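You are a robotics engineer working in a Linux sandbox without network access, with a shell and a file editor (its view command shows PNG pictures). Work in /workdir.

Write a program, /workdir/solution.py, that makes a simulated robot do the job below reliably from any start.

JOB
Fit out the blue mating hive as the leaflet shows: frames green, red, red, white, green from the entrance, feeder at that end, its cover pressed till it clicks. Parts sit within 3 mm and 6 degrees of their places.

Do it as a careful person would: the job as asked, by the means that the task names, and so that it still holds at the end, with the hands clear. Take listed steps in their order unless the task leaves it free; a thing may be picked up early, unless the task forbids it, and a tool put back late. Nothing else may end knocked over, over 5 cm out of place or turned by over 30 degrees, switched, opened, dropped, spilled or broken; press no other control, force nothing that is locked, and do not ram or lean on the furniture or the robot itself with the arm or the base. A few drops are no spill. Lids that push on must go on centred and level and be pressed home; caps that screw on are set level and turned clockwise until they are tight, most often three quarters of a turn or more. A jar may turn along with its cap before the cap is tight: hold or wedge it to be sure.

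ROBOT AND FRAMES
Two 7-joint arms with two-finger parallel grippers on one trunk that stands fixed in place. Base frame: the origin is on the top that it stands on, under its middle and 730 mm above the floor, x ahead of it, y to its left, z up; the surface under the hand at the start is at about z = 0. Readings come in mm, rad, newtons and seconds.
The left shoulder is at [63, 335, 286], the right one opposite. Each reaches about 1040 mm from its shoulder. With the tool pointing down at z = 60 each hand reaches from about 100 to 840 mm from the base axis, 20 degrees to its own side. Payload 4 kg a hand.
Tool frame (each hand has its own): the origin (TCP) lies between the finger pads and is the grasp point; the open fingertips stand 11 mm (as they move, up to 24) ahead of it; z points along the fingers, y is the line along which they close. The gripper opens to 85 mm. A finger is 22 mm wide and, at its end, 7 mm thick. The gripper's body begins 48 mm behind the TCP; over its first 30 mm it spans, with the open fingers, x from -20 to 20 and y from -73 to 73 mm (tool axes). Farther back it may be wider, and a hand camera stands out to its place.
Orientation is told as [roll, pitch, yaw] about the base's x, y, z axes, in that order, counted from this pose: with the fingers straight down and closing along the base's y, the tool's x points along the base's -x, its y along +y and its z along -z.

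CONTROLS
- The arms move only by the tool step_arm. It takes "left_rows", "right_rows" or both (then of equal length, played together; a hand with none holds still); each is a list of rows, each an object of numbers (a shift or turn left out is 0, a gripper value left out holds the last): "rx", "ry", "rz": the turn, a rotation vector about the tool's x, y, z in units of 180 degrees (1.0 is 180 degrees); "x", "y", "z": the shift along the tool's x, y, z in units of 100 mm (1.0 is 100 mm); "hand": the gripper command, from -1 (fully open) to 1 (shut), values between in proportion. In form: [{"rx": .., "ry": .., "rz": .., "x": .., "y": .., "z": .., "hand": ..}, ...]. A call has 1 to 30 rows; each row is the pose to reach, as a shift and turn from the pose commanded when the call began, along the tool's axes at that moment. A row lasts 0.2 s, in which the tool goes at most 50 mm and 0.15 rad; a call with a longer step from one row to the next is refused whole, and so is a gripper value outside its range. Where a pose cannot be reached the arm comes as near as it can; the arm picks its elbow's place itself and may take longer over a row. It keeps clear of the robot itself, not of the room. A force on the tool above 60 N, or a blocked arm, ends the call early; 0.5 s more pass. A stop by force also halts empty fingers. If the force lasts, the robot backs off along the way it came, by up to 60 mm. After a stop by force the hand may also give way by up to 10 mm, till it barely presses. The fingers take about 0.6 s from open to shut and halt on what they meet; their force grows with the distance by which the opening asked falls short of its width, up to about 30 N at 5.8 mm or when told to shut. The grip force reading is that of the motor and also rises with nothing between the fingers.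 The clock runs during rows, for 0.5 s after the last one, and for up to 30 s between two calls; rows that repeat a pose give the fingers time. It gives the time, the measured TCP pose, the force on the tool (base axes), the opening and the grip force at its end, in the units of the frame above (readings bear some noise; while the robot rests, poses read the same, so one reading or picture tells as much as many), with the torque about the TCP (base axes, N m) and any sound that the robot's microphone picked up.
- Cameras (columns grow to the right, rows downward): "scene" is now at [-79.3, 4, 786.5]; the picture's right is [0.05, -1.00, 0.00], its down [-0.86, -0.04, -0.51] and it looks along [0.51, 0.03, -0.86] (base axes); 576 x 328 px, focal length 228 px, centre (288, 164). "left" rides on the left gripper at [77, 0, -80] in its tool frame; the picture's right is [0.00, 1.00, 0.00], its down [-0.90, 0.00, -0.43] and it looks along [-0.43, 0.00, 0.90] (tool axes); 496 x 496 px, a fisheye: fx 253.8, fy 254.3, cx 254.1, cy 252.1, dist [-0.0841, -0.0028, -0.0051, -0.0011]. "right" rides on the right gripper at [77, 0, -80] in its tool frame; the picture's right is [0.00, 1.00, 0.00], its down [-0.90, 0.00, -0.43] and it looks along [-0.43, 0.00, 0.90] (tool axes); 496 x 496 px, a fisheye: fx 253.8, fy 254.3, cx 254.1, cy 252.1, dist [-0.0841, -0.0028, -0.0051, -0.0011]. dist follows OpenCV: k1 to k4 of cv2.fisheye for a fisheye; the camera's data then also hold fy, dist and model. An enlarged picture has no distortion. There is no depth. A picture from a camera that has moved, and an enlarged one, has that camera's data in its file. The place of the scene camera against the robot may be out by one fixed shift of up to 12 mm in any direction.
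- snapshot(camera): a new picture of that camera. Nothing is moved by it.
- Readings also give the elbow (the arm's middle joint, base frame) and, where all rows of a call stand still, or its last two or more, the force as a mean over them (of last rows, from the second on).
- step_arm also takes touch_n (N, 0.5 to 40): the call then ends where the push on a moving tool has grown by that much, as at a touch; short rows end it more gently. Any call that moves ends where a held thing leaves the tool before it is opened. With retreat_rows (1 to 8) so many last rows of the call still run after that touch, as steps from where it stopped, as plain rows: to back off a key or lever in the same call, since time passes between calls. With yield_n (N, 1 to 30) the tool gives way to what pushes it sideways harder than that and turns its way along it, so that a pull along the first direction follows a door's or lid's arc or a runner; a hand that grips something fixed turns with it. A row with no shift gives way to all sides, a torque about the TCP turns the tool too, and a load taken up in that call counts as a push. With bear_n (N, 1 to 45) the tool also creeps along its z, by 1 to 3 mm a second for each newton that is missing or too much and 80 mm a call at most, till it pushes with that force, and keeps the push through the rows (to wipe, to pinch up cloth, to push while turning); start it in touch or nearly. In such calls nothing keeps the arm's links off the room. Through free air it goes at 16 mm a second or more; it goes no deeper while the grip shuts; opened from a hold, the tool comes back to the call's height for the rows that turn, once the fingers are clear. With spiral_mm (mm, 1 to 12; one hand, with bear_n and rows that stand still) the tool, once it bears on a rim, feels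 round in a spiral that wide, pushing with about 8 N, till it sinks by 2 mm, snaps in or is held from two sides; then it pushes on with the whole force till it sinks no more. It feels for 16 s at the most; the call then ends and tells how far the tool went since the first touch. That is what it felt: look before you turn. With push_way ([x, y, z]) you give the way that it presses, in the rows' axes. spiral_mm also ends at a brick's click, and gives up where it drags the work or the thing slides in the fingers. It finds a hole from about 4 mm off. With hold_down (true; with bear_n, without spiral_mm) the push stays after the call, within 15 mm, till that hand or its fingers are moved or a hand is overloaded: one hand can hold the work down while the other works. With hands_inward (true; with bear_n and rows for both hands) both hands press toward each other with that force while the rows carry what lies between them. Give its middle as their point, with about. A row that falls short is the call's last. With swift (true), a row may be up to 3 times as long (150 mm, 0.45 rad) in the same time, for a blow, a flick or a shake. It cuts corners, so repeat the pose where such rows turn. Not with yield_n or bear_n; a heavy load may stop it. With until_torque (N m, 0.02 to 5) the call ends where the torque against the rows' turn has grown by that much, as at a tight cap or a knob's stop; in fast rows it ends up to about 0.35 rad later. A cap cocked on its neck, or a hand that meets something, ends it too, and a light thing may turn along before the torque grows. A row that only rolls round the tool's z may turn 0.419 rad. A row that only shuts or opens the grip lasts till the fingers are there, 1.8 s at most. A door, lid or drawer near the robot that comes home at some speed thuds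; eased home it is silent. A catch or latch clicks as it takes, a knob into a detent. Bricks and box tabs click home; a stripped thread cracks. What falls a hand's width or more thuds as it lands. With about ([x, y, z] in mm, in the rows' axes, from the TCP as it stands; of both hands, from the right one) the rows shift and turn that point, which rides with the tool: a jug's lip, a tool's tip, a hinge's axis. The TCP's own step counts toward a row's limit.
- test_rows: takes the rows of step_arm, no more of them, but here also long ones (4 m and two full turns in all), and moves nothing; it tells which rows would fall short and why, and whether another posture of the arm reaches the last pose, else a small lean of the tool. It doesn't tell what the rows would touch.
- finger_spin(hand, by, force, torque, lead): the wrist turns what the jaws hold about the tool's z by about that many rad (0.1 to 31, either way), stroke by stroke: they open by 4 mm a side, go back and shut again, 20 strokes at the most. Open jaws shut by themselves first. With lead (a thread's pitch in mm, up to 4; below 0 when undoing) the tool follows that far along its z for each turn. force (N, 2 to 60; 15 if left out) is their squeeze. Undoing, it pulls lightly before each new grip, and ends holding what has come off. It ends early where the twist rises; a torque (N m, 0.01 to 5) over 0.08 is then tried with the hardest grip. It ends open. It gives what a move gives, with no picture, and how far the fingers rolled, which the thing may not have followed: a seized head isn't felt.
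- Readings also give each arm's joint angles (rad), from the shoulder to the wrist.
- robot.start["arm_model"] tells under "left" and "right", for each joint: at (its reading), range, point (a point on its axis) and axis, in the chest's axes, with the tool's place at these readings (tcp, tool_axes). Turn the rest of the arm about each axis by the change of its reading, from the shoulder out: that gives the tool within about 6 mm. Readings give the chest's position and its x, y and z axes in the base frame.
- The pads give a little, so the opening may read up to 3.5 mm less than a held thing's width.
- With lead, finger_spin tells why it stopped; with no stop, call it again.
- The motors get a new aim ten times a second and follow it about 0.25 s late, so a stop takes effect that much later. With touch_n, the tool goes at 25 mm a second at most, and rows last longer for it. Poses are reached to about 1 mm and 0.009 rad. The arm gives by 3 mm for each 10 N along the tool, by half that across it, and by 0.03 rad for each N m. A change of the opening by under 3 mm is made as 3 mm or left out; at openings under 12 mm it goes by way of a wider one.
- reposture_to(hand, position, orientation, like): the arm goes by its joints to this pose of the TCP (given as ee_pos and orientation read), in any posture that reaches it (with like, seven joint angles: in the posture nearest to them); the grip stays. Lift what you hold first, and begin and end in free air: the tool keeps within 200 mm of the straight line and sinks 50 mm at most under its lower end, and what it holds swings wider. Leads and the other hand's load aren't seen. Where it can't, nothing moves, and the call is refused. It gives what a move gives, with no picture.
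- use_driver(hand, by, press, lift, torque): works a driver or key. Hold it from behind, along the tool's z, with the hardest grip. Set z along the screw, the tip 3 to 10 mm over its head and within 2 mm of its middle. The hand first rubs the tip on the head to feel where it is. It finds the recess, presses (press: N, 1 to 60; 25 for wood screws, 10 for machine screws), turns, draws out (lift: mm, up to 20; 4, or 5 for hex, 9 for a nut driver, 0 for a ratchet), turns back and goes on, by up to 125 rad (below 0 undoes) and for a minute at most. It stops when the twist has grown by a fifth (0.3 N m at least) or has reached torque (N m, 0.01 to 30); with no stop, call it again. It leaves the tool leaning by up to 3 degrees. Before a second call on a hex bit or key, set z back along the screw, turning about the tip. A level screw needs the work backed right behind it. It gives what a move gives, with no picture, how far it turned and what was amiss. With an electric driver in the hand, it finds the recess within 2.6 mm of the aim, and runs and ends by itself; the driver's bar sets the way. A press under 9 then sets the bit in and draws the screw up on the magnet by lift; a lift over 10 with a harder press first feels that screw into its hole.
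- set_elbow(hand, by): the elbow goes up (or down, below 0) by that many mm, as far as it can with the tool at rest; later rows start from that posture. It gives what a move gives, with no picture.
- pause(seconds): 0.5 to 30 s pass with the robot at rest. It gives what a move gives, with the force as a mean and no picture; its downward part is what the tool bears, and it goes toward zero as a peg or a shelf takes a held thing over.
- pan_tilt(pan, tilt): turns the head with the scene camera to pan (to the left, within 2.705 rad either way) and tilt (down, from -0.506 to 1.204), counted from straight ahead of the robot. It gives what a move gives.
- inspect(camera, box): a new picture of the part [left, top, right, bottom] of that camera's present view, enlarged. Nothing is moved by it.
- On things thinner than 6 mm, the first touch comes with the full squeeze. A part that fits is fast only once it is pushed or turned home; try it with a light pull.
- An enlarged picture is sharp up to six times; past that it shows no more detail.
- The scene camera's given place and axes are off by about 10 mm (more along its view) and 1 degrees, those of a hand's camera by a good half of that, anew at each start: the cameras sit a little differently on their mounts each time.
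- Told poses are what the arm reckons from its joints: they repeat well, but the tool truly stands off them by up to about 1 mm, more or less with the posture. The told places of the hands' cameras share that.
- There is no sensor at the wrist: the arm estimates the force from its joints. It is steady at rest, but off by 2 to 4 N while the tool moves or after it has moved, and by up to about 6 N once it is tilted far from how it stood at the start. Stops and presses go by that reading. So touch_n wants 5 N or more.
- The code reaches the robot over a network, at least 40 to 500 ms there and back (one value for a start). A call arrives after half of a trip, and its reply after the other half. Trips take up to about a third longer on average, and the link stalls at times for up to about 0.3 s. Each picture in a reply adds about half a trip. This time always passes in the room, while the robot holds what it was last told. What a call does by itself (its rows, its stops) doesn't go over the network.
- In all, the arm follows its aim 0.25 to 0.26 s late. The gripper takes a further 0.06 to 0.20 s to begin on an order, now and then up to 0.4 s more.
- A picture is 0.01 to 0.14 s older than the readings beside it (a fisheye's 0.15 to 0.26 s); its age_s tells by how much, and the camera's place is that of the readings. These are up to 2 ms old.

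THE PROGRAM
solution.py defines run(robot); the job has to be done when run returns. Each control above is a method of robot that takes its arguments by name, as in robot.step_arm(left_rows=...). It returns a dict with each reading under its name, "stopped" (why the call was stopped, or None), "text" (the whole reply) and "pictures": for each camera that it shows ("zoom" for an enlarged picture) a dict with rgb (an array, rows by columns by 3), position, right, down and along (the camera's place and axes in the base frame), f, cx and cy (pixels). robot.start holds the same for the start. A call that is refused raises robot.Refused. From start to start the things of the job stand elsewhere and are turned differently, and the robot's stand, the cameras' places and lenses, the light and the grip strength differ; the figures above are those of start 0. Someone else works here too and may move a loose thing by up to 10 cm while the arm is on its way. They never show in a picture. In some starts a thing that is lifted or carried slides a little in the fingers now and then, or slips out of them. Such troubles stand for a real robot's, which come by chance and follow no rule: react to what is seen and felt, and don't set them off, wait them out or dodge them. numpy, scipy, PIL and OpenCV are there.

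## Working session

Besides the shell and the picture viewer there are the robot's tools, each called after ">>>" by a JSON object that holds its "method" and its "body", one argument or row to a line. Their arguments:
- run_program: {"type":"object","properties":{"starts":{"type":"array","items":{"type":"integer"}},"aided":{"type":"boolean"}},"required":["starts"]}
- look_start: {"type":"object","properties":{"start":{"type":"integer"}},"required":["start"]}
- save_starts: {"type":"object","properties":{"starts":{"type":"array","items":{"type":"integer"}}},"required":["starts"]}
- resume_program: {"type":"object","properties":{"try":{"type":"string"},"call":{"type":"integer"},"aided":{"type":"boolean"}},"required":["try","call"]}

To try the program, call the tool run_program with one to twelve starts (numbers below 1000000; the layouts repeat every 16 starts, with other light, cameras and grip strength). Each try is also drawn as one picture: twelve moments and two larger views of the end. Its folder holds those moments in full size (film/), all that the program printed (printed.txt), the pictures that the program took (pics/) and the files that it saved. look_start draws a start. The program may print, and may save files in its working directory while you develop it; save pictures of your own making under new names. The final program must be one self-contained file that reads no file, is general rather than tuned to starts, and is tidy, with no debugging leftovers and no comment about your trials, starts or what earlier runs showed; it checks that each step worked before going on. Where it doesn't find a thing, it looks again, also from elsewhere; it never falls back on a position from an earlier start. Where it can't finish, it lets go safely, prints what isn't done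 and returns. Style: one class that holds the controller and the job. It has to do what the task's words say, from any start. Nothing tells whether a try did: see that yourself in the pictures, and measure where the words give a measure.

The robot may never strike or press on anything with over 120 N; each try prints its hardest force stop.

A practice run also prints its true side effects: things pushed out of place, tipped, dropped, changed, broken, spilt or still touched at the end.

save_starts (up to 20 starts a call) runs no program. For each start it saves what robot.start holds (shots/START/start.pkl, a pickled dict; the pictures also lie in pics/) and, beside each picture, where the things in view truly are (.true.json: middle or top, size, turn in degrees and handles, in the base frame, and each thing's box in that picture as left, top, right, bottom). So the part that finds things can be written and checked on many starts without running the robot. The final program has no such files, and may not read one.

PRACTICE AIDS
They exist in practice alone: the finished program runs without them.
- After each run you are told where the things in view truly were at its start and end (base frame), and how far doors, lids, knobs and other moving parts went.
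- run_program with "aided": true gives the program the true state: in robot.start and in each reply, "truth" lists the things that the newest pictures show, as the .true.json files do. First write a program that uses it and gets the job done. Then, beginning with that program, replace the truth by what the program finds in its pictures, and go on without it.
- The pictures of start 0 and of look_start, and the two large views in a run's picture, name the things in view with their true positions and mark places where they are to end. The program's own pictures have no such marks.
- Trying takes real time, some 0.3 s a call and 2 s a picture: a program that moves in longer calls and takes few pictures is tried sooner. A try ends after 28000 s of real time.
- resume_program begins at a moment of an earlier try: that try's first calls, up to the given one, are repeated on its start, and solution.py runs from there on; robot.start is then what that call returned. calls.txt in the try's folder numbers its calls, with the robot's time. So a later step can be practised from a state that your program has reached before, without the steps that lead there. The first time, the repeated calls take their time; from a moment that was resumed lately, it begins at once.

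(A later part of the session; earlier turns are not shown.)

>>> {"method": "run_program", "body": {
  "starts": [60,61,62,63,64,65,66,67,68,69,70,71]
}}

```text
start 60: the program ran to its end; ended at 1231 s after 490 calls; force stops 0; side effects: none; picture: runs/032_start60/film.png
truly, at the start (base frame, mm): entrance gate middle [819.0, -234.0, 57.0], turned 135.0 degrees; foundation frame middle [580.0, -255.0, 69.0], turned 135.0 degrees; brood frame middle [654.0, -180.0, 69.0], turned 135.0 degrees; brood frame middle [555.0, -279.0, 69.0], turned 135.0 degrees; honey store frame middle [629.0, -205.0, 69.0], turned 135.0 degrees; foundation frame middle [605.0, -230.0, 69.0], turned 135.0 degrees; crown board middle [304.0, 42.0, 25.0], turned 135.0 degrees; queen cage middle [750.0, -304.0, 47.0], turned 135.0 degrees; syrup feeder middle [672.0, -382.0, 35.0], turned 135.0 degrees; bee guard middle [460.0, 120.0, 25.0], turned 135.0 degrees; hive roof middle [170.0, 191.0, 64.0], turned 135.0 degrees; feeder cover middle [392.0, 187.0, 22.0], turned 135.0 degrees; mating hive middle [460.0, -78.0, 79.0], turned 135.0 degrees; hive board middle [456.0, -39.0, 60.0], turned 135.0 degrees; hive leaflet middle [417.0, -474.0, 133.0], turned 128.0 degrees
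truly, at the end (base frame, mm): entrance gate middle [530.0, -6.0, 67.0], turned 135.0 degrees; foundation frame middle [499.0, -39.0, 87.0], turned 135.0 degrees; brood frame middle [474.0, -64.0, 87.0], turned 135.0 degrees; foundation frame middle [400.0, -138.0, 87.0], turned 135.0 degrees; crown board middle [449.0, -88.0, 150.0], turned 135.0 degrees; syrup feeder middle [483.0, -56.0, 157.0], turned 135.0 degrees; bee guard middle [482.0, -56.0, 160.0], turned 135.0 degrees; hive roof middle [449.0, -89.0, 172.0], turned 135.0 degrees; feeder cover middle [483.0, -56.0, 183.0], turned 135.0 degrees; hive leaflet middle [417.0, -474.0, 133.0], turned 128.0 degrees
The hive is fitted out.

start 61: the program ran to its end; ended at 1024 s after 486 calls; force stops 0; side effects: none; picture: runs/032_start61/film.png
truly, at the start (base frame, mm): entrance gate middle [819.0, -234.0, 57.0], turned 135.0 degrees; foundation frame middle [580.0, -254.0, 69.0], turned 135.0 degrees; brood frame middle [654.0, -180.0, 69.0], turned 135.0 degrees; brood frame middle [555.0, -279.0, 69.0], turned 135.0 degrees; honey store frame middle [629.0, -205.0, 69.0], turned 135.0 degrees; foundation frame middle [605.0, -230.0, 69.0], turned 135.0 degrees; crown board middle [304.0, 43.0, 25.0], turned 135.0 degrees; queen cage middle [750.0, -304.0, 47.0], turned 135.0 degrees; syrup feeder middle [672.0, -382.0, 35.0], turned 135.0 degrees; bee guard middle [460.0, 120.0, 25.0], turned 135.0 degrees; hive roof middle [170.0, 191.0, 64.0], turned 135.0 degrees; feeder cover middle [392.0, 188.0, 22.0], turned 135.0 degrees; mating hive middle [460.0, -77.0, 79.0], turned 135.0 degrees; hive leaflet middle [507.0, -497.0, 133.0], turned 136.0 degrees; hive board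 middle [456.0, -39.0, 60.0], turned 135.0 degrees
truly, at the end (base frame, mm): entrance gate middle [530.0, -6.0, 67.0], turned 135.0 degrees; foundation frame middle [498.0, -38.0, 87.0], turned 135.0 degrees; brood frame middle [449.0, -88.0, 87.0], turned 135.0 degrees; brood frame middle [474.0, -64.0, 87.0], turned 135.0 degrees; honey store frame middle [424.0, -113.0, 87.0], turned 135.0 degrees; foundation frame middle [400.0, -138.0, 87.0], turned 135.0 degrees; crown board middle [449.0, -88.0, 150.0], turned 135.0 degrees; queen cage middle [412.0, -125.0, 126.0], turned 135.0 degrees; syrup feeder middle [482.0, -54.0, 157.0], turned 135.0 degrees; bee guard middle [482.0, -54.0, 160.0], turned 135.0 degrees; hive roof middle [449.0, -88.0, 172.0], turned 135.0 degrees; feeder cover middle [482.0, -54.0, 183.0], turned 135.0 degrees; hive leaflet middle [507.0, -497.0, 133.0], turned 136.0 degrees
The hive is fitted out.

start 62: the program ran to its end; ended at 1126 s after 524 calls; force stops 0; side effects: none; picture: runs/032_start62/film.png
truly, at the start (base frame, mm): entrance gate middle [819.0, -234.0, 57.0], turned 135.0 degrees; foundation frame middle [580.0, -255.0, 69.0], turned 135.0 degrees; brood frame middle [654.0, -180.0, 69.0], turned 135.0 degrees; brood frame middle [555.0, -279.0, 69.0], turned 135.0 degrees; honey store frame middle [629.0, -205.0, 69.0], turned 135.0 degrees; foundation frame middle [605.0, -230.0, 69.0], turned 135.0 degrees; crown board middle [304.0, 42.0, 25.0], turned 135.0 degrees; queen cage middle [750.0, -304.0, 47.0], turned 135.0 degrees; syrup feeder middle [672.0, -382.0, 35.0], turned 135.0 degrees; bee guard middle [460.0, 120.0, 25.0], turned 135.0 degrees; hive roof middle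 [170.0, 191.0, 64.0], turned 135.0 degrees; feeder cover middle [392.0, 187.0, 22.0], turned 135.0 degrees; mating hive middle [460.0, -78.0, 79.0], turned 135.0 degrees; hive leaflet middle [373.0, -513.0, 133.0], turned 146.0 degrees; hive board middle [456.0, -39.0, 60.0], turned 135.0 degrees
truly, at the end (base frame, mm): entrance gate middle [530.0, -6.0, 67.0], turned 135.0 degrees; foundation frame middle [400.0, -139.0, 87.0], turned 135.0 degrees; brood frame middle [449.0, -89.0, 87.0], turned 135.0 degrees; brood frame middle [474.0, -64.0, 87.0], turned 135.0 degrees; honey store frame middle [425.0, -113.0, 87.0], turned 135.0 degrees; foundation frame middle [498.0, -40.0, 87.0], turned 135.0 degrees; crown board middle [449.0, -88.0, 150.0], turned 135.0 degrees; queen cage middle [413.0, -124.0, 126.0], turned 135.0 degrees; syrup feeder middle [484.0, -55.0, 157.0], turned 135.0 degrees; bee guard middle [484.0, -54.0, 160.0], turned 135.0 degrees; hive roof middle [450.0, -89.0, 172.0], turned 135.0 degrees; feeder cover middle [484.0, -55.0, 183.0], turned 135.0 degrees; hive leaflet middle [373.0, -513.0, 133.0], turned 146.0 degrees
The hive is fitted out.

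start 63: the program ran to its end; ended at 1069 s after 508 calls; force stops 0; side effects: none; picture: runs/032_start63/film.png
truly, at the start (base frame, mm): entrance gate middle [819.0, -234.0, 57.0], turned 135.0 degrees; foundation frame middle [580.0, -254.0, 69.0], turned 135.0 degrees; brood frame middle [654.0, -180.0, 69.0], turned 135.0 degrees; brood frame middle [555.0, -279.0, 69.0], turned 135.0 degrees; honey store frame middle [629.0, -205.0, 69.0], turned 135.0 degrees; foundation frame middle [605.0, -230.0, 69.0], turned 135.0 degrees; crown board middle [304.0, 43.0, 25.0], turned 135.0 degrees; queen cage middle [750.0, -304.0, 47.0], turned 135.0 degrees; syrup feeder middle [672.0, -382.0, 35.0], turned 135.0 degrees; bee guard middle [460.0, 120.0, 25.0], turned 135.0 degrees; hive roof middle [170.0, 191.0, 64.0], turned 135.0 degrees; feeder cover middle [392.0, 188.0, 22.0], turned 135.0 degrees; hive leaflet middle [364.0, -482.0, 133.0], turned 127.0 degrees; mating hive middle [460.0, -77.0, 79.0], turned 135.0 degrees; hive board middle [456.0, -39.0, 60.0], turned 135.0 degrees
truly, at the end (base frame, mm): entrance gate middle [530.0, -6.0, 67.0], turned 135.0 degrees; foundation frame middle [400.0, -138.0, 87.0], turned 135.0 degrees; brood frame middle [474.0, -63.0, 87.0], turned 135.0 degrees; brood frame middle [450.0, -88.0, 87.0], turned 135.0 degrees; honey store frame middle [425.0, -113.0, 87.0], turned 135.0 degrees; foundation frame middle [498.0, -38.0, 87.0], turned 135.0 degrees; crown board middle [450.0, -88.0, 150.0], turned 135.0 degrees; queen cage middle [413.0, -125.0, 126.0], turned 135.0 degrees; syrup feeder middle [484.0, -54.0, 157.0], turned 135.0 degrees; bee guard middle [483.0, -54.0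, 160.0], turned 135.0 degrees; hive roof middle [450.0, -88.0, 172.0], turned 135.0 degrees; feeder cover middle [484.0, -54.0, 183.0], turned 136.0 degrees; hive leaflet middle [364.0, -482.0, 133.0], turned 127.0 degrees
The hive is fitted out.

start 64: the program ran to its end; ended at 1166 s after 508 calls; force stops 0; side effects: none; picture: runs/032_start64/film.png
truly, at the start (base frame, mm): entrance gate middle [819.0, -234.0, 57.0], turned 135.0 degrees; foundation frame middle [580.0, -254.0, 69.0], turned 135.0 degrees; brood frame middle [654.0, -180.0, 69.0], turned 135.0 degrees; brood frame middle [555.0, -279.0, 69.0], turned 135.0 degrees; honey store frame middle [629.0, -205.0, 69.0], turned 135.0 degrees; foundation frame middle [605.0, -230.0, 69.0], turned 135.0 degrees; crown board middle [304.0, 43.0, 25.0], turned 135.0 degrees; queen cage middle [750.0, -304.0, 47.0], turned 135.0 degrees; syrup feeder middle [672.0, -382.0, 35.0], turned 135.0 degrees; bee guard middle [460.0, 120.0, 25.0], turned 135.0 degrees; hive roof middle [170.0, 191.0, 64.0], turned 135.0 degrees; feeder cover middle [392.0, 188.0, 22.0], turned 135.0 degrees; hive leaflet middle [382.0, -475.0, 133.0], turned 144.0 degrees; mating hive middle [460.0, -77.0, 79.0], turned 135.0 degrees; hive board middle [456.0, -39.0, 60.0], turned 135.0 degrees
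truly, at the end (base frame, mm): entrance gate middle [531.0, -7.0, 67.0], turned 135.0 degrees; foundation frame middle [400.0, -138.0, 87.0], turned 135.0 degrees; brood frame middle [450.0, -89.0, 87.0], turned 135.0 degrees; brood frame middle [474.0, -65.0, 87.0], turned 135.0 degrees; honey store frame middle [425.0, -113.0, 87.0], turned 135.0 degrees; foundation frame middle [498.0, -39.0, 87.0], turned 135.0 degrees; crown board middle [449.0, -88.0, 150.0], turned 135.0 degrees; queen cage middle [411.0, -125.0, 126.0], turned 135.0 degrees; syrup feeder middle [483.0, -55.0, 157.0], turned 135.0 degrees; bee guard middle [483.0, -55.0, 160.0], turned 135.0 degrees; hive roof middle [449.0, -88.0, 172.0], turned 135.0 degrees; feeder cover middle [483.0, -55.0, 183.0], turned 136.0 degrees; hive leaflet middle [382.0, -475.0, 133.0], turned 144.0 degrees
The hive is fitted out.

start 65: the program ran to its end; ended at 1035 s after 523 calls; force stops 0; side effects: none; picture: runs/032_start65/film.png
truly, at the start (base frame, mm): entrance gate middle [819.0, -234.0, 57.0], turned 135.0 degrees; foundation frame middle [580.0, -254.0, 69.0], turned 135.0 degrees; brood frame middle [654.0, -180.0, 69.0], turned 135.0 degrees; brood frame middle [555.0, -279.0, 69.0], turned 135.0 degrees; honey store frame middle [629.0, -205.0, 69.0], turned 135.0 degrees; foundation frame middle [605.0, -230.0, 69.0], turned 135.0 degrees; crown board middle [304.0, 43.0, 25.0], turned 135.0 degrees; queen cage middle [750.0, -304.0, 47.0], turned 135.0 degrees; syrup feeder middle [672.0, -382.0, 35.0], turned 135.0 degrees; bee guard middle [460.0, 120.0, 25.0], turned 135.0 degrees; hive roof middle [170.0, 191.0, 64.0], turned 135.0 degrees; feeder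 cover middle [392.0, 188.0, 22.0], turned 135.0 degrees; hive leaflet middle [364.0, -457.0, 133.0], turned 149.0 degrees; mating hive middle [460.0, -77.0, 79.0], turned 135.0 degrees; hive board middle [456.0, -39.0, 60.0], turned 135.0 degrees
truly, at the end (base frame, mm): entrance gate middle [530.0, -9.0, 67.0], turned 135.0 degrees; foundation frame middle [399.0, -139.0, 87.0], turned 134.0 degrees; brood frame middle [473.0, -66.0, 87.0], turned 134.0 degrees; honey store frame middle [424.0, -115.0, 87.0], turned 134.0 degrees; foundation frame middle [498.0, -41.0, 87.0], turned 135.0 degrees; crown board middle [448.0, -89.0, 150.0], turned 135.0 degrees; syrup feeder middle [482.0, -57.0, 157.0], turned 135.0 degrees; bee guard middle [481.0, -57.0, 160.0], turned 135.0 degrees; hive roof middle [449.0, -90.0, 172.0], turned 135.0 degrees; feeder cover middle [482.0, -57.0, 183.0], turned 135.0 degrees; hive leaflet middle [364.0, -457.0, 133.0], turned 149.0 degrees
The hive is fitted out.

start 66: the program ran to its end; ended at 1142 s after 534 calls; force stops 0; side effects: none; picture: runs/032_start66/film.png
truly, at the start (base frame, mm): entrance gate middle [819.0, -234.0, 57.0], turned 135.0 degrees; foundation frame middle [580.0, -255.0, 69.0], turned 135.0 degrees; brood frame middle [654.0, -180.0, 69.0], turned 135.0 degrees; brood frame middle [555.0, -279.0, 69.0], turned 135.0 degrees; honey store frame middle [629.0, -205.0, 69.0], turned 135.0 degrees; foundation frame middle [605.0, -230.0, 69.0], turned 135.0 degrees; crown board middle [304.0, 42.0, 25.0], turned 135.0 degrees; queen cage middle [750.0, -304.0, 47.0], turned 135.0 degrees; syrup feeder middle [672.0, -382.0, 35.0], turned 135.0 degrees; bee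 guard middle [460.0, 120.0, 25.0], turned 135.0 degrees; hive roof middle [170.0, 191.0, 64.0], turned 135.0 degrees; feeder cover middle [392.0, 187.0, 22.0], turned 135.0 degrees; mating hive middle [460.0, -78.0, 79.0], turned 135.0 degrees; hive leaflet middle [447.0, -470.0, 133.0], turned 142.0 degrees; hive board middle [456.0, -39.0, 60.0], turned 135.0 degrees
truly, at the end (base frame, mm): entrance gate middle [530.0, -6.0, 67.0], turned 135.0 degrees; foundation frame middle [400.0, -138.0, 87.0], turned 135.0 degrees; brood frame middle [449.0, -88.0, 87.0], turned 135.0 degrees; honey store frame middle [425.0, -113.0, 87.0], turned 135.0 degrees; foundation frame middle [499.0, -39.0, 87.0], turned 135.0 degrees; crown board middle [449.0, -88.0, 150.0], turned 135.0 degrees; queen cage middle [412.0, -125.0, 126.0], turned 135.0 degrees; syrup feeder middle [482.0, -53.0, 157.0], turned 134.0 degrees; bee guard middle [482.0, -54.0, 160.0], turned 135.0 degrees; hive roof middle [449.0, -89.0, 172.0], turned 135.0 degrees; feeder cover middle [482.0, -53.0, 183.0], turned 134.0 degrees; hive leaflet middle [447.0, -470.0, 133.0], turned 142.0 degrees
The hive is fitted out.

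start 67: the program ran to its end; ended at 1446 s after 617 calls; force stops 0; side effects: none; picture: runs/032_start67/film.png
truly, at the start (base frame, mm): entrance gate middle [819.0, -234.0, 57.0], turned 135.0 degrees; foundation frame middle [580.0, -254.0, 69.0], turned 135.0 degrees; brood frame middle [654.0, -180.0, 69.0], turned 135.0 degrees; brood frame middle [555.0, -279.0, 69.0], turned 135.0 degrees; honey store frame middle [629.0, -205.0, 69.0], turned 135.0 degrees; foundation frame middle [605.0, -230.0, 69.0], turned 135.0 degrees; crown board middle [304.0, 43.0, 25.0], turned 135.0 degrees; queen cage middle [750.0, -304.0, 47.0], turned 135.0 degrees; syrup feeder middle [672.0, -382.0, 35.0], turned 135.0 degrees; bee guard middle [460.0, 120.0, 25.0], turned 135.0 degrees; hive roof middle [170.0, 191.0, 64.0], turned 135.0 degrees; feeder cover middle [392.0, 188.0, 22.0], turned 135.0 degrees; hive leaflet middle [332.0, -417.0, 133.0], turned 153.0 degrees; mating hive middle [460.0, -77.0, 79.0], turned 135.0 degrees; hive board middle [456.0, -39.0, 60.0], turned 135.0 degrees
truly, at the end (base frame, mm): entrance gate middle [531.0, -6.0, 67.0], turned 135.0 degrees; foundation frame middle [400.0, -138.0, 87.0], turned 135.0 degrees; brood frame middle [449.0, -88.0, 87.0], turned 135.0 degrees; brood frame middle [474.0, -64.0, 87.0], turned 135.0 degrees; honey store frame middle [425.0, -112.0, 87.0], turned 135.0 degrees; foundation frame middle [498.0, -38.0, 87.0], turned 135.0 degrees; crown board middle [449.0, -87.0, 150.0], turned 135.0 degrees; queen cage middle [413.0, -125.0, 126.0], turned 135.0 degrees; syrup feeder middle [482.0, -54.0, 157.0], turned 130.0 degrees; bee guard middle [482.0, -54.0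, 160.0], turned 135.0 degrees; hive roof middle [450.0, -89.0, 172.0], turned 135.0 degrees; feeder cover middle [482.0, -54.0, 183.0], turned 135.0 degrees; hive leaflet middle [334.0, -418.0, 133.0], turned 153.0 degrees
The hive is fitted out.

start 68: the program ran to its end; ended at 1160 s after 518 calls; force stops 0; side effects: none; picture: runs/032_start68/film.png
truly, at the start (base frame, mm): entrance gate middle [819.0, -234.0, 57.0], turned 135.0 degrees; foundation frame middle [580.0, -254.0, 69.0], turned 135.0 degrees; brood frame middle [654.0, -180.0, 69.0], turned 135.0 degrees; brood frame middle [555.0, -279.0, 69.0], turned 135.0 degrees; honey store frame middle [629.0, -205.0, 69.0], turned 135.0 degrees; foundation frame middle [605.0, -230.0, 69.0], turned 135.0 degrees; crown board middle [304.0, 43.0, 25.0], turned 135.0 degrees; queen cage middle [750.0, -304.0, 47.0], turned 135.0 degrees; syrup feeder middle [672.0, -382.0, 35.0], turned 135.0 degrees; bee guard middle [460.0, 120.0, 25.0], turned 135.0 degrees; hive roof middle [170.0, 191.0, 64.0], turned 135.0 degrees; feeder cover middle [392.0, 188.0, 22.0], turned 135.0 degrees; mating hive middle [460.0, -77.0, 79.0], turned 135.0 degrees; hive leaflet middle [423.0, -454.0, 133.0], turned 139.0 degrees; hive board middle [456.0, -39.0, 60.0], turned 135.0 degrees
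truly, at the end (base frame, mm): entrance gate middle [531.0, -6.0, 67.0], turned 135.0 degrees; foundation frame middle [399.0, -137.0, 87.0], turned 135.0 degrees; brood frame middle [449.0, -89.0, 87.0], turned 135.0 degrees; brood frame middle [473.0, -64.0, 87.0], turned 135.0 degrees; honey store frame middle [425.0, -113.0, 87.0], turned 135.0 degrees; foundation frame middle [498.0, -38.0, 87.0], turned 135.0 degrees; crown board middle [449.0, -88.0, 150.0], turned 135.0 degrees; queen cage middle [412.0, -125.0, 126.0], turned 135.0 degrees; syrup feeder middle [482.0, -54.0, 157.0], turned 134.0 degrees; bee guard middle [481.0, -54.0, 160.0], turned 127.0 degrees; hive roof middle [450.0, -88.0, 172.0], turned 135.0 degrees; feeder cover middle [482.0, -54.0, 183.0], turned 134.0 degrees; hive leaflet middle [423.0, -454.0, 133.0], turned 139.0 degrees
The hive is fitted out.

start 69: the program ran to its end; ended at 1139 s after 523 calls; force stops 0; side effects: none; picture: runs/032_start69/film.png
truly, at the start (base frame, mm): entrance gate middle [819.0, -234.0, 57.0], turned 135.0 degrees; foundation frame middle [580.0, -254.0, 69.0], turned 135.0 degrees; brood frame middle [654.0, -180.0, 69.0], turned 135.0 degrees; brood frame middle [555.0, -279.0, 69.0], turned 135.0 degrees; honey store frame middle [629.0, -205.0, 69.0], turned 135.0 degrees; foundation frame middle [605.0, -230.0, 69.0], turned 135.0 degrees; crown board middle [304.0, 43.0, 25.0], turned 135.0 degrees; queen cage middle [750.0, -304.0, 47.0], turned 135.0 degrees; syrup feeder middle [672.0, -382.0, 35.0], turned 135.0 degrees; bee guard middle [460.0, 120.0, 25.0], turned 135.0 degrees; hive roof middle [170.0, 191.0, 64.0], turned 135.0 degrees; feeder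 cover middle [392.0, 188.0, 22.0], turned 135.0 degrees; mating hive middle [460.0, -77.0, 79.0], turned 135.0 degrees; hive leaflet middle [355.0, -499.0, 133.0], turned 147.0 degrees; hive board middle [456.0, -39.0, 60.0], turned 135.0 degrees
truly, at the end (base frame, mm): entrance gate middle [531.0, -6.0, 67.0], turned 135.0 degrees; foundation frame middle [400.0, -138.0, 87.0], turned 135.0 degrees; brood frame middle [450.0, -88.0, 87.0], turned 135.0 degrees; brood frame middle [474.0, -64.0, 87.0], turned 135.0 degrees; honey store frame middle [425.0, -113.0, 87.0], turned 135.0 degrees; foundation frame middle [499.0, -39.0, 87.0], turned 135.0 degrees; crown board middle [449.0, -87.0, 150.0], turned 135.0 degrees; queen cage middle [412.0, -125.0, 126.0], turned 135.0 degrees; syrup feeder middle [484.0, -54.0, 157.0], turned 135.0 degrees; bee guard middle [483.0, -54.0, 160.0], turned 135.0 degrees; hive roof middle [450.0, -88.0, 172.0], turned 135.0 degrees; feeder cover middle [484.0, -54.0, 183.0], turned 135.0 degrees; hive leaflet middle [355.0, -499.0, 133.0], turned 147.0 degrees
The hive is fitted out.

start 70: the program ran to its end; ended at 1009 s after 508 calls; force stops 0; side effects: none; picture: runs/032_start70/film.png
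truly, at the start (base frame, mm): entrance gate middle [819.0, -234.0, 57.0], turned 135.0 degrees; foundation frame middle [580.0, -254.0, 69.0], turned 135.0 degrees; brood frame middle [654.0, -180.0, 69.0], turned 135.0 degrees; brood frame middle [555.0, -279.0, 69.0], turned 135.0 degrees; honey store frame middle [629.0, -205.0, 69.0], turned 135.0 degrees; foundation frame middle [605.0, -230.0, 69.0], turned 135.0 degrees; crown board middle [304.0, 43.0, 25.0], turned 135.0 degrees; queen cage middle [750.0, -304.0, 47.0], turned 135.0 degrees; syrup feeder middle [672.0, -382.0, 35.0], turned 135.0 degrees; bee guard middle [460.0, 120.0, 25.0], turned 135.0 degrees; hive roof middle [170.0, 191.0, 64.0], turned 135.0 degrees; feeder cover middle [392.0, 188.0, 22.0], turned 135.0 degrees; mating hive middle [460.0, -77.0, 79.0], turned 135.0 degrees; hive leaflet middle [471.0, -485.0, 133.0], turned 136.0 degrees; hive board middle [456.0, -39.0, 60.0], turned 135.0 degrees
truly, at the end (base frame, mm): entrance gate middle [530.0, -6.0, 67.0], turned 135.0 degrees; foundation frame middle [400.0, -138.0, 87.0], turned 135.0 degrees; brood frame middle [474.0, -64.0, 87.0], turned 135.0 degrees; honey store frame middle [425.0, -114.0, 87.0], turned 135.0 degrees; foundation frame middle [499.0, -39.0, 87.0], turned 135.0 degrees; crown board middle [449.0, -88.0, 150.0], turned 135.0 degrees; syrup feeder middle [483.0, -55.0, 157.0], turned 135.0 degrees; bee guard middle [483.0, -55.0, 160.0], turned 135.0 degrees; hive roof middle [449.0, -88.0, 172.0], turned 135.0 degrees; feeder cover middle [483.0, -55.0, 183.0], turned 135.0 degrees; hive leaflet middle [471.0, -485.0, 133.0], turned 136.0 degrees
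The hive is fitted out.

start 71: the program ran to its end; ended at 1224 s after 510 calls; force stops 0; side effects: none; picture: runs/032_start71/film.png
truly, at the start (base frame, mm): entrance gate middle [819.0, -234.0, 57.0], turned 135.0 degrees; foundation frame middle [580.0, -254.0, 69.0], turned 135.0 degrees; brood frame middle [654.0, -180.0, 69.0], turned 135.0 degrees; brood frame middle [555.0, -279.0, 69.0], turned 135.0 degrees; honey store frame middle [629.0, -205.0, 69.0], turned 135.0 degrees; foundation frame middle [605.0, -230.0, 69.0], turned 135.0 degrees; crown board middle [304.0, 43.0, 25.0], turned 135.0 degrees; syrup feeder middle [672.0, -382.0, 35.0], turned 135.0 degrees; bee guard middle [460.0, 120.0, 25.0], turned 135.0 degrees; hive roof middle [170.0, 191.0, 64.0], turned 135.0 degrees; feeder cover middle [392.0, 188.0, 22.0], turned 135.0 degrees; mating hive middle [460.0, -77.0, 79.0], turned 135.0 degrees; hive leaflet middle [466.0, -521.0, 133.0], turned 125.0 degrees; hive board middle [456.0, -39.0, 60.0], turned 135.0 degrees
truly, at the end (base frame, mm): entrance gate middle [530.0, -6.0, 67.0], turned 135.0 degrees; foundation frame middle [400.0, -138.0, 87.0], turned 135.0 degrees; brood frame middle [450.0, -88.0, 87.0], turned 135.0 degrees; brood frame middle [473.0, -63.0, 87.0], turned 135.0 degrees; honey store frame middle [425.0, -113.0, 87.0], turned 135.0 degrees; foundation frame middle [498.0, -38.0, 87.0], turned 135.0 degrees; crown board middle [450.0, -88.0, 150.0], turned 135.0 degrees; syrup feeder middle [483.0, -55.0, 157.0], turned 135.0 degrees; bee guard middle [482.0, -55.0, 160.0], turned 135.0 degrees; hive roof middle [450.0, -88.0, 172.0], turned 135.0 degrees; feeder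 cover middle [483.0, -55.0, 183.0], turned 135.0 degrees; hive leaflet middle [466.0, -521.0, 133.0], turned 125.0 degrees
The hive is fitted out.
```

```bash
cd /workdir && md5sum solution.py && wc -l solution.py && ls runs | grep 032 && ls runs/032_start60 && head -30 runs/032_start60/calls.txt && cat runs/032_start60/printed.txt | head -40
```

```text
4aa121724db5584ca8bb66bdf34f17de  solution.py
1544 solution.py
032_start60
032_start61
032_start62
032_start63
032_start64
032_start65
032_start66
032_start67
032_start68
032_start69
032_start70
032_start71
calls.txt
film
film.png
pics
printed.txt
solution.py
1 1.4 s step_arm
2 2.8 s step_arm
3 10.5 s reposture_to
4 18.5 s reposture_to
5 19.0 s inspect
6 19.8 s inspect
7 20.5 s inspect
8 21.2 s inspect
9 21.9 s inspect
10 22.6 s inspect
11 32.2 s reposture_to
12 32.7 s inspect
13 43.9 s reposture_to
14 44.4 s inspect
15 51.8 s reposture_to
16 52.2 s inspect
17 59.5 s reposture_to
18 60.1 s inspect
19 64.0 s reposture_to
20 64.4 s inspect
21 72.8 s reposture_to
22 73.3 s inspect
23 86.4 s reposture_to
24 92.9 s reposture_to
25 93.4 s inspect
26 100.7 s reposture_to
27 101.4 s inspect
28 108.7 s reposture_to
29 109.2 s inspect
30 113.2 s reposture_to
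The hive is fitted out.
```

```bash
cd /workdir && sed -n 1,400p src/c_robot.py
```

```text
# The robot

HANDS = ("left", "right")
DOWN = turn(y=180)
OPEN = 85.0
PINCH_DEPTH = 6.0
HOVER = 42.0
FREE_HEIGHT = 310.0
EYE_HEIGHT = 420.0
BRISK, STEADY, GENTLE, CREEP = 200.0, 110.0, 25.0, 12.0
TOUCH = 7.0
SAG = 12.0
STEEPEST = 50.0
SURE, FOUND, TRACKED = 0.75, 0.68, 0.5
DEPTH_GUESSES = range(-24, 25, 8)
ATTEMPTS = 5


def step_row(step):
    return dict(zip(("x", "y", "z", "rx", "ry", "rz"), map(float, np.r_[step[:3] / 100, step[3:] / 180])))


def view_pose(point, heading, slant, distance):
    """The tool's pose at which its camera looks at a point, slanted from straight down."""
    facing = shift(*point) @ turn(z=heading) @ turn(y=-slant) @ DOWN @ turn(z=90)
    return facing @ shift(z=-distance) @ inverse(MOUNT)


def misfit(kind, pose, goal):
    """How far, seen from above, any edge of a part lies from where it should."""
    points = kind.shape.edges[:, :3]
    return length((apply(pose, points) - apply(goal, points))[:, :2]).max()


def nearest_twin(kind, goal, pose):
    """Of the poses that look the same as the goal, the one nearest to the given pose."""
    yaw = between(goal, pose)[5]
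    if kind.twins != ROUND:
        yaw = min(kind.twins, key=lambda twin: length(between(goal @ turn(z=twin), pose)[3:]))
    return goal @ turn(z=yaw)


def slant(tool):
    """How far the fingers point from straight down."""
    return np.degrees(np.arccos(np.clip(-tool[2, 2], -1, 1)))


def holds_for(kind, grip):
    """All the tool's poses in a part's frame that make a pinch, each with how awkward it is."""
    depth = shift(z=PINCH_DEPTH - finger_lead(grip.width))
    for lean, twin, flip in product(sorted(grip.leans, key=abs), kind.twins, (0, 180)):
        hold = turn(z=twin) @ grip.at @ turn(y=lean) @ turn(z=flip) @ DOWN @ depth
        yield abs(lean) * (grip is kind.pinches[0]), hold


def meetings(first, second, side):
    """Poses of a part in front of the robot at which the first hold comes from that side (1 is the
    left) and the second from the other, both from as high as they can."""
    one, other = -first[:3, 2], -second[:3, 2]
    across = unit(one - other) * side
    upward = unit(one + other + 0.01 * np.cross(across, first[:3, 1]))
    facing = np.eye(4)
    facing[:3, :3] = np.cross(across, upward), across, upward
    for pitch, yaw, ahead in product((0, -25, 25), (0, 20, -20), (430, 520)):
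        yield shift(ahead, 0, FREE_HEIGHT + 30) @ turn(z=yaw) @ turn(y=pitch) @ facing @ shift(*-place(second))


class HiveFitter:
    """Controls the two arms and does the job with them."""

    def __init__(self, robot):
        self.robot = robot
        self.state = dict(robot.start)
        self.aims = {hand: self.tool(hand) for hand in HANDS}
        self.mounts = {camera: Record(pose=np.eye(4) if camera == "scene" else MOUNT, pivot=np.eye(4),
                                      freedom=MOUNT_ERROR) for camera in HANDS + ("scene",)}
        self.overviews = []
        self.hive = None
        self.fitted, self.stock, self.holders, self.missed = [], [], [], []
        self.last_held = None

    # Readings and motion

    def call(self, control, **arguments):
        holding = list(filter(self.is_loaded, HANDS))
        reply = getattr(self.robot, control)(**arguments)
        self.state.update(reply)
        for hand in holding:
            self.last_held = self.tool(hand)
        return reply

    @staticmethod
    def other(hand):
        return HANDS[hand == "left"]

    def opening(self, hand):
        return self.state[hand + "_grip_width"]

    def tool(self, hand):
        pose = shift(*self.state[hand + "_ee_pos"])
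        pose[:3, :3] = Rotation.from_euler("xyz", self.state[hand + "_orientation"]).as_matrix()
        return pose @ DOWN

    def has_dropped(self, hand):
        """Whether the fingers are shut on nothing. Such a hand stays where it is till they are opened."""
        return self.opening(hand) < 2

    def is_loaded(self, hand):
        return self.state[hand + "_grasp_force"] > 5 and not self.has_dropped(hand)

    def holds(self, hand, grip):
        return self.is_loaded(hand) and abs(self.opening(hand) - grip.width) < 4.5

    def move(self, hand, *goals, speed=STEADY, **options):
        """Goes through the goals on straight lines. Tells if it got to the last one."""
        if self.has_dropped(hand):
            return False
        poses = [self.aims[hand]]
        for goal in goals:
            start, way = poses[-1], between(poses[-1], goal)
            count = int(max(length(way[:3]) / (0.2 * speed), length(way[3:]) / 7)) + 1
            poses += [start @ twist(way * (row + 1) / count) for row in range(count)]
        for first in range(1, len(poses), 30):
            start, batch = self.aims[hand], poses[first:first + 30]
            rows = [step_row(between(start, pose)) for pose in batch]
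            stopped = self.call("step_arm", **{hand + "_rows": rows}, **options)["stopped"]
            miss = between(self.tool(hand), batch[-1])
            if stopped or length(miss[:3]) > (8 if "touch_n" in options else 3) or length(miss[3:]) > 3:
                self.aims[hand] = self.tool(hand)
                return False
            self.aims[hand] = batch[-1] @ twist(miss * (0 if "touch_n" in options else -0.3))
        return True

    def feel(self, hand, goal, speed=GENTLE):
        """Goes straight to a pose, or till it touches something. Tells how far it stays from it."""
        left = length(place(goal) - place(self.aims[hand]))
        for _ in range(3):
            self.move(hand, goal, speed=speed, touch_n=TOUCH)
            before, left = left, length(place(goal) - place(self.tool(hand)))
            if left < 12 or before - left < 2:
                break
        return left

    def lower(self, hand, depth, speed=GENTLE):
        return self.feel(hand, shift(z=-depth) @ self.aims[hand], speed)

    def rise(self, hand, height, speed=STEADY, **options):
        return self.move(hand, shift(z=height) @ self.aims[hand], speed=speed, **options)

    def grip(self, hand, opening):
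        if abs(self.opening(hand) - opening) > 1:
            if self.call("step_arm", **{hand + "_rows": [{"hand": 1 - 2 * opening / OPEN}]})["stopped"]:
                self.aims[hand] = self.tool(hand)

    def press(self, hand, force, seconds=0.2, way=-Z, **options):
        """Bears straight down on what lies under the hand, or another way. Tells if something clicked."""
        reply = self.call("step_arm", **{hand + "_rows": [{}] * round(seconds / 0.2)}, bear_n=force,
                          push_way=(way @ self.aims[hand][:3, :3]).tolist(), **options)
        self.aims[hand] = self.tool(hand)
        heard = " ".join(line for line in reply["text"].splitlines() if line.startswith("heard"))
        return "snap" in heard or "click" in heard

    def swing(self, hand, goal, legs):
        """Moves an arm by its joints, in so many legs, to a pose in its natural posture. Tells if it is there."""
        end = self.joints_for(hand, goal)
        if end is None:
            return False
        stops = np.linspace(self.state[hand + "_joint angles"], end, legs + 1)[1:]
        poses = [self.forward(hand, joints)[0] for joints in stops[:-1]] + [goal]
        dip = min(self.aims[hand][2, 3], goal[2, 3]) - min(pose[2, 3] for pose in poses)
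        if dip > (25 if self.is_loaded(hand) else 45):
            return False
        for pose, joints in zip(poses, stops):
            angles = Rotation.from_matrix((pose @ DOWN)[:3, :3]).as_euler("xyz")
            try:
                stopped = self.has_dropped(hand) or self.call(
                    "reposture_to", hand=hand, position=place(pose).tolist(), orientation=angles.tolist(),
                    like=joints.tolist())["stopped"]
            except self.robot.Refused:
                return False
            self.aims[hand] = self.tool(hand) if stopped else pose
            if stopped:
                return False
        return True

    def travel(self, hand, goal):
        """Takes a hand through free air to a pose, if need be by way of its berth. Tells if it is there."""
        way = between(self.aims[hand], goal)
        if length(way[:3]) < 20 and length(way[3:]) < 5:
            return True
        if self.aims[hand][2, 3] < FREE_HEIGHT - 45:
            self.move(hand, self.stage(hand, self.aims[hand]), speed=BRISK)
        counts = (6,) if self.is_loaded(hand) else (1, 6)
        return any(all(any(self.swing(hand, pose, legs) for legs in counts) for pose in route)
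                   for route in ([goal], [self.berth(hand), goal]))

    def berth(self, hand):
        """A pose at the robot's side, out of the way."""
        outward = np.sign(self.shoulder(hand)[1])
        return shift(*self.shoulder(hand) + (330, 60 * outward, 120)) @ turn(z=180) @ DOWN

    def carry_over(self, hand, tool):
        """Takes a hand to the free air over a pose."""
        high = self.stage(hand, tool)
        return self.travel(hand, high) or self.move(hand, high)

    def park(self, hand):
        self.travel(hand, self.berth(hand))

    # Kinematics

    def shoulder(self, hand):
        return np.add(self.state["arm_model"][hand]["point"][1], self.state["chest position"])

    def forward(self, hand, joints):
        """The tool's pose at these joint angles, with a point on each joint's axis and the axes."""
        model = self.state["arm_model"][hand]
        points, axes = np.array(model["point"]), unit(np.array(model["axis"]))
        pose, tool = shift(*self.state["chest position"]), shift(*model["tcp"])
        tool[:3, :3] = np.transpose(model["tool_axes"])
        for joint, rotation in enumerate(Rotation.from_rotvec(axes * (joints - model["at"])[:, None]).as_matrix()):
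            link = shift(*points[joint] - rotation @ points[joint])
            link[:3, :3] = rotation
            points[joint], axes[joint] = apply(pose, points[joint]), pose[:3, :3] @ axes[joint]
            pose = pose @ link
        return pose @ tool, points, axes

    def joints_for(self, hand, goal, start=None):
        """Joint angles with the elbow up that reach a pose with room to spare, or None.
        With start, they are those that the arm comes to from there."""
        joints = start
        if start is None:
            model = self.state["arm_model"][hand]
            azimuth = np.radians(bearing(apply(goal, -310 * Z) - self.shoulder(hand)))
            joints = np.array([azimuth * np.sign(model["axis"][0][2]), 0.5, 0, 1.3, 0, 1.3, 0])
        for _ in range(25):
            tool, points, axes = self.forward(hand, joints)
            spin = Rotation.from_matrix(goal[:3, :3] @ tool[:3, :3].T).as_rotvec()
            error = np.r_[(place(goal) - place(tool)) / 300, spin]
            if length(error) < 0.003:
                break
            slopes = np.hstack([np.cross(axes, place(tool) - points) / 300, axes]).T * (1, 1, 0, 1, 1, 1, 1)
            step = slopes.T @ np.linalg.solve(slopes @ slopes.T + 1e-3 * np.eye(6), error)
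            joints = joints + step / max(1, abs(step).max() / 0.5)
        else:
            return None
        if start is None:
            joints = (joints + np.pi) % (2 * np.pi) - np.pi
        low, high = np.transpose(self.state["arm_model"][hand]["range"])
        return joints if (joints > low + 0.2).all() and (joints < high - 0.15).all() else None

    def hand_for(self, point):
        """The hand of the nearer arm, unless that would have to fold up too tightly."""
        reaches = {hand: length((point - self.shoulder(hand))[:2]) for hand in HANDS}
        return min(HANDS, key=lambda hand: (reaches[hand] < 280, reaches[hand]))

    def first_reachable(self, hand, goals):
        return next((goal for goal in goals if self.joints_for(hand, goal) is not None), None)

    def follow(self, hand, poses, joints=None):
        """The joint angles after the arm has gone through the poses in one sweep, or None."""
        for pose in poses:
            joints = self.joints_for(hand, pose, joints)
            if joints is None:
                break
        return joints

    def stage(self, hand, tool):
        """A pose in free air over one of the tool, nearer to the shoulder if it is out of reach."""
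        high = shift(z=max(FREE_HEIGHT - tool[2, 3], 0)) @ tool
        inward = unit((self.shoulder(hand) - place(tool)) * (1, 1, 0))
        nearer = self.first_reachable(hand, (shift(*pull * inward) @ high for pull in (0, 40, 80, 120)))
        return high if nearer is None else nearer

    # Seeing

    def picture(self, camera, point, radius):
        """An enlarged picture of what lies within a radius of a point."""
        lens, mount = self.robot.start["pictures"][camera], self.mounts[camera]
        eye = camera_pose(lens) if camera == "scene" else self.tool(camera) @ mount.pose
        local = apply(inverse(eye), point)
        size, centre = np.array(lens["rgb"].shape[1::-1]), np.array([lens["cx"], lens["cy"]])
        if camera == "scene":
            aim = centre + lens["f"] * local[:2] / max(local[2], 1)
            half = lens["f"] * radius / length(local) * np.sqrt(size / size[::-1])
            low, high = np.zeros(2), size
        else:
            aim = centre + lens["f"] * unit(local[:2]) * np.arctan2(length(local[:2]), local[2])
            half = lens["f"] * np.clip(np.arctan2(radius, length(local)), 0.17, 0.6)
            low, high = centre - 0.66 * lens["f"], centre + 0.66 * lens["f"]
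        aim = np.clip(aim, low + half, high - half)
        box = np.r_[aim - half, aim + half].astype(int).tolist()
        shot = self.robot.inspect(camera=camera, box=box)["pictures"]["zoom"]
        pose = camera_pose(shot)
        if camera != "scene":
            pose = pose @ inverse(MOUNT)
            pose[:3, 3] = self.state[camera + "_ee_pos"]
        tone = cv2.GaussianBlur(np.sqrt(shot["rgb"].astype(np.float32) + 10), (0, 0), 0.6)
        return Record(rgb=shot["rgb"], tone=tone, grain=max(0.15, 3 * np.median(length(np.diff(tone, axis=0)))),
                      f=shot["f"], centre=np.array([shot["cx"], shot["cy"]]), pose=pose, mount=mount,
                      point=point, radius=radius,
                      grippers=[(grown(gripper_shape(self.opening(hand)), 1.5), self.tool(hand)) for hand in HANDS])

    def survey(self):
        """Takes new pictures of the whole workplace from the head, with the arms out of the way."""
        for hand in HANDS:
            self.park(hand)
        self.overviews = [self.picture("scene", np.array([x, y, 50.0]), 245)
                          for x in (280, 690) for y in (-330, 0, 330)]

    def views(self, hand, point, radius, wishes, height=EYE_HEIGHT):
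        """Pictures of a point with a hand's camera, each with a clear view from as near as the arm gets
        to a wished direction: so far round from the shoulder's side, and so far from straight above."""
        def direction(aside, slant):
            return (turn(z=facing + aside) @ turn(y=slant))[:3, 2]

        facing, around = bearing(self.shoulder(hand) - point), point + 15 * np.array([X, -X, Y, -Y, Z])
        cover = {option: hidden(self.scenery(), around, point + 400 * direction(*option)).mean()
                 for option in product(range(-150, 181, 30), (10, 22, 34, 46))}
        options, pictures = list(cover), []
        self.park(self.other(hand))
        self.grip(hand, OPEN)
        for wish in wishes:
            options.sort(key=lambda option: length(direction(*option) - direction(*wish)) + 0.8 * cover[option])
            for aside, slant in options:
                view = view_pose(point, facing + aside, slant, (height - point[2]) / np.cos(np.radians(slant)))
                if self.joints_for(hand, view) is not None and self.travel(hand, view):
                    pictures.append(self.picture(hand, point, radius))
                    options = [other for other in options
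                               if length(direction(*other) - direction(aside, slant)) > 0.25]
                    break
        return pictures

    def floor(self):
        return BOARD_THICKNESS if self.hive is None else self.hive.pose[2, 3]

    def assembly(self):
        return [] if self.hive is None else [self.hive] + self.fitted

    def scenery(self):
        """All that is known to stand about, but for the part being worked on, as shapes with poses."""
        return solids_of(self.assembly() + self.stock) + self.holders

    def matches(self, picture, kind, levels=(), freedom=UPRIGHT):
        """The places in a picture that look most like a thing standing upright, as bodies, best first."""
        screens, found = [] if self.hive is None else [(HIVE_BULK, self.hive.pose)], []
        for level in (self.floor() + kind.rest, *levels):
            for score, pose in spot(picture, kind.mark, level, screens):
                for flip in (0, 180) if kind.twins == (0,) else (0,):
                    facing = self.hive.pose[:, 0] if kind.twins == ROUND else pose[:, 0]
                    guess = shift(*place(pose)) @ turn(z=bearing(facing) + flip)
                    thing = body(kind, guess @ shift(*np.negative(kind.mark.centre)), freedom, sunk=kind.sunk)
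                    for roam in (14, 3):
                        fit([picture], [[thing]], solids_of(self.assembly()), roam=roam)
                    thing.merit = score * (thing.evidence + 60)
                    found.append(thing)
        return sorted(filter(self.is_plausible, found), key=lambda thing: -thing.merit)

    def is_plausible(self, thing):
        """Whether a body is none of those already known, and doesn't reach down through the table."""
        known = any(other.part is thing.part and length(middle(other) - middle(thing)) < 15
                    for other in self.fitted + self.stock)
        return not known and (thing.part is HIVE or foot_height(thing) > -5)

    def hints(self, kind, expected):
        """Places at which to look for a thing, the likeliest first."""
        if expected is not None:
            yield expected
        for again in (False, True):
            if again:
                self.survey()
            matches = [thing for picture in self.overviews for thing in self.matches(picture, kind)]
            points = []
            for thing in sorted(matches, key=lambda thing: -thing.merit):
                if all(length(middle(thing) - other) > 80 for other in points):
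                    points.append(middle(thing))
            yield from points[:4]
        for x, y in ((450, 0), (450, -270), (450, 270), (220, 200), (220, -200), (700, -270), (700, 0), (700, 270)):
            yield np.array([x, y, self.floor() + kind.mark.centre[2]])

    def sightings(self, kind, expected=None, fallen=False):
        """Looks at one place after another. Yields the pictures and what may be the thing."""
        tried = []
        for point in self.hints(kind, expected):
            if any(length((point - other)[:2]) < 80 for other in tried):
                continue
            tried.append(point)
            hand = self.hand_for(point)
            if fallen:
                pictures = self.views(hand, np.r_[point[:2], 70], 190, ((0, 22), (120, 22), (-120, 22)))
            else:
                pictures = self.views(hand, point, kind.focus / 2 + 110, ((0, 10),))
            if not pictures:
                continue
            hinted = point[2] - kind.mark.centre[2]
            levels = [hinted] if abs(hinted - self.floor() - kind.rest) > 15 else []
            things = self.matches(pictures[0], kind, (0, 24) if kind is HIVE else levels)
            if fallen and len(pictures) > 1:
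                poses = attitudes(pictures, kind, point, self.fitted + self.stock, self.scenery(), (0, self.floor()))
```

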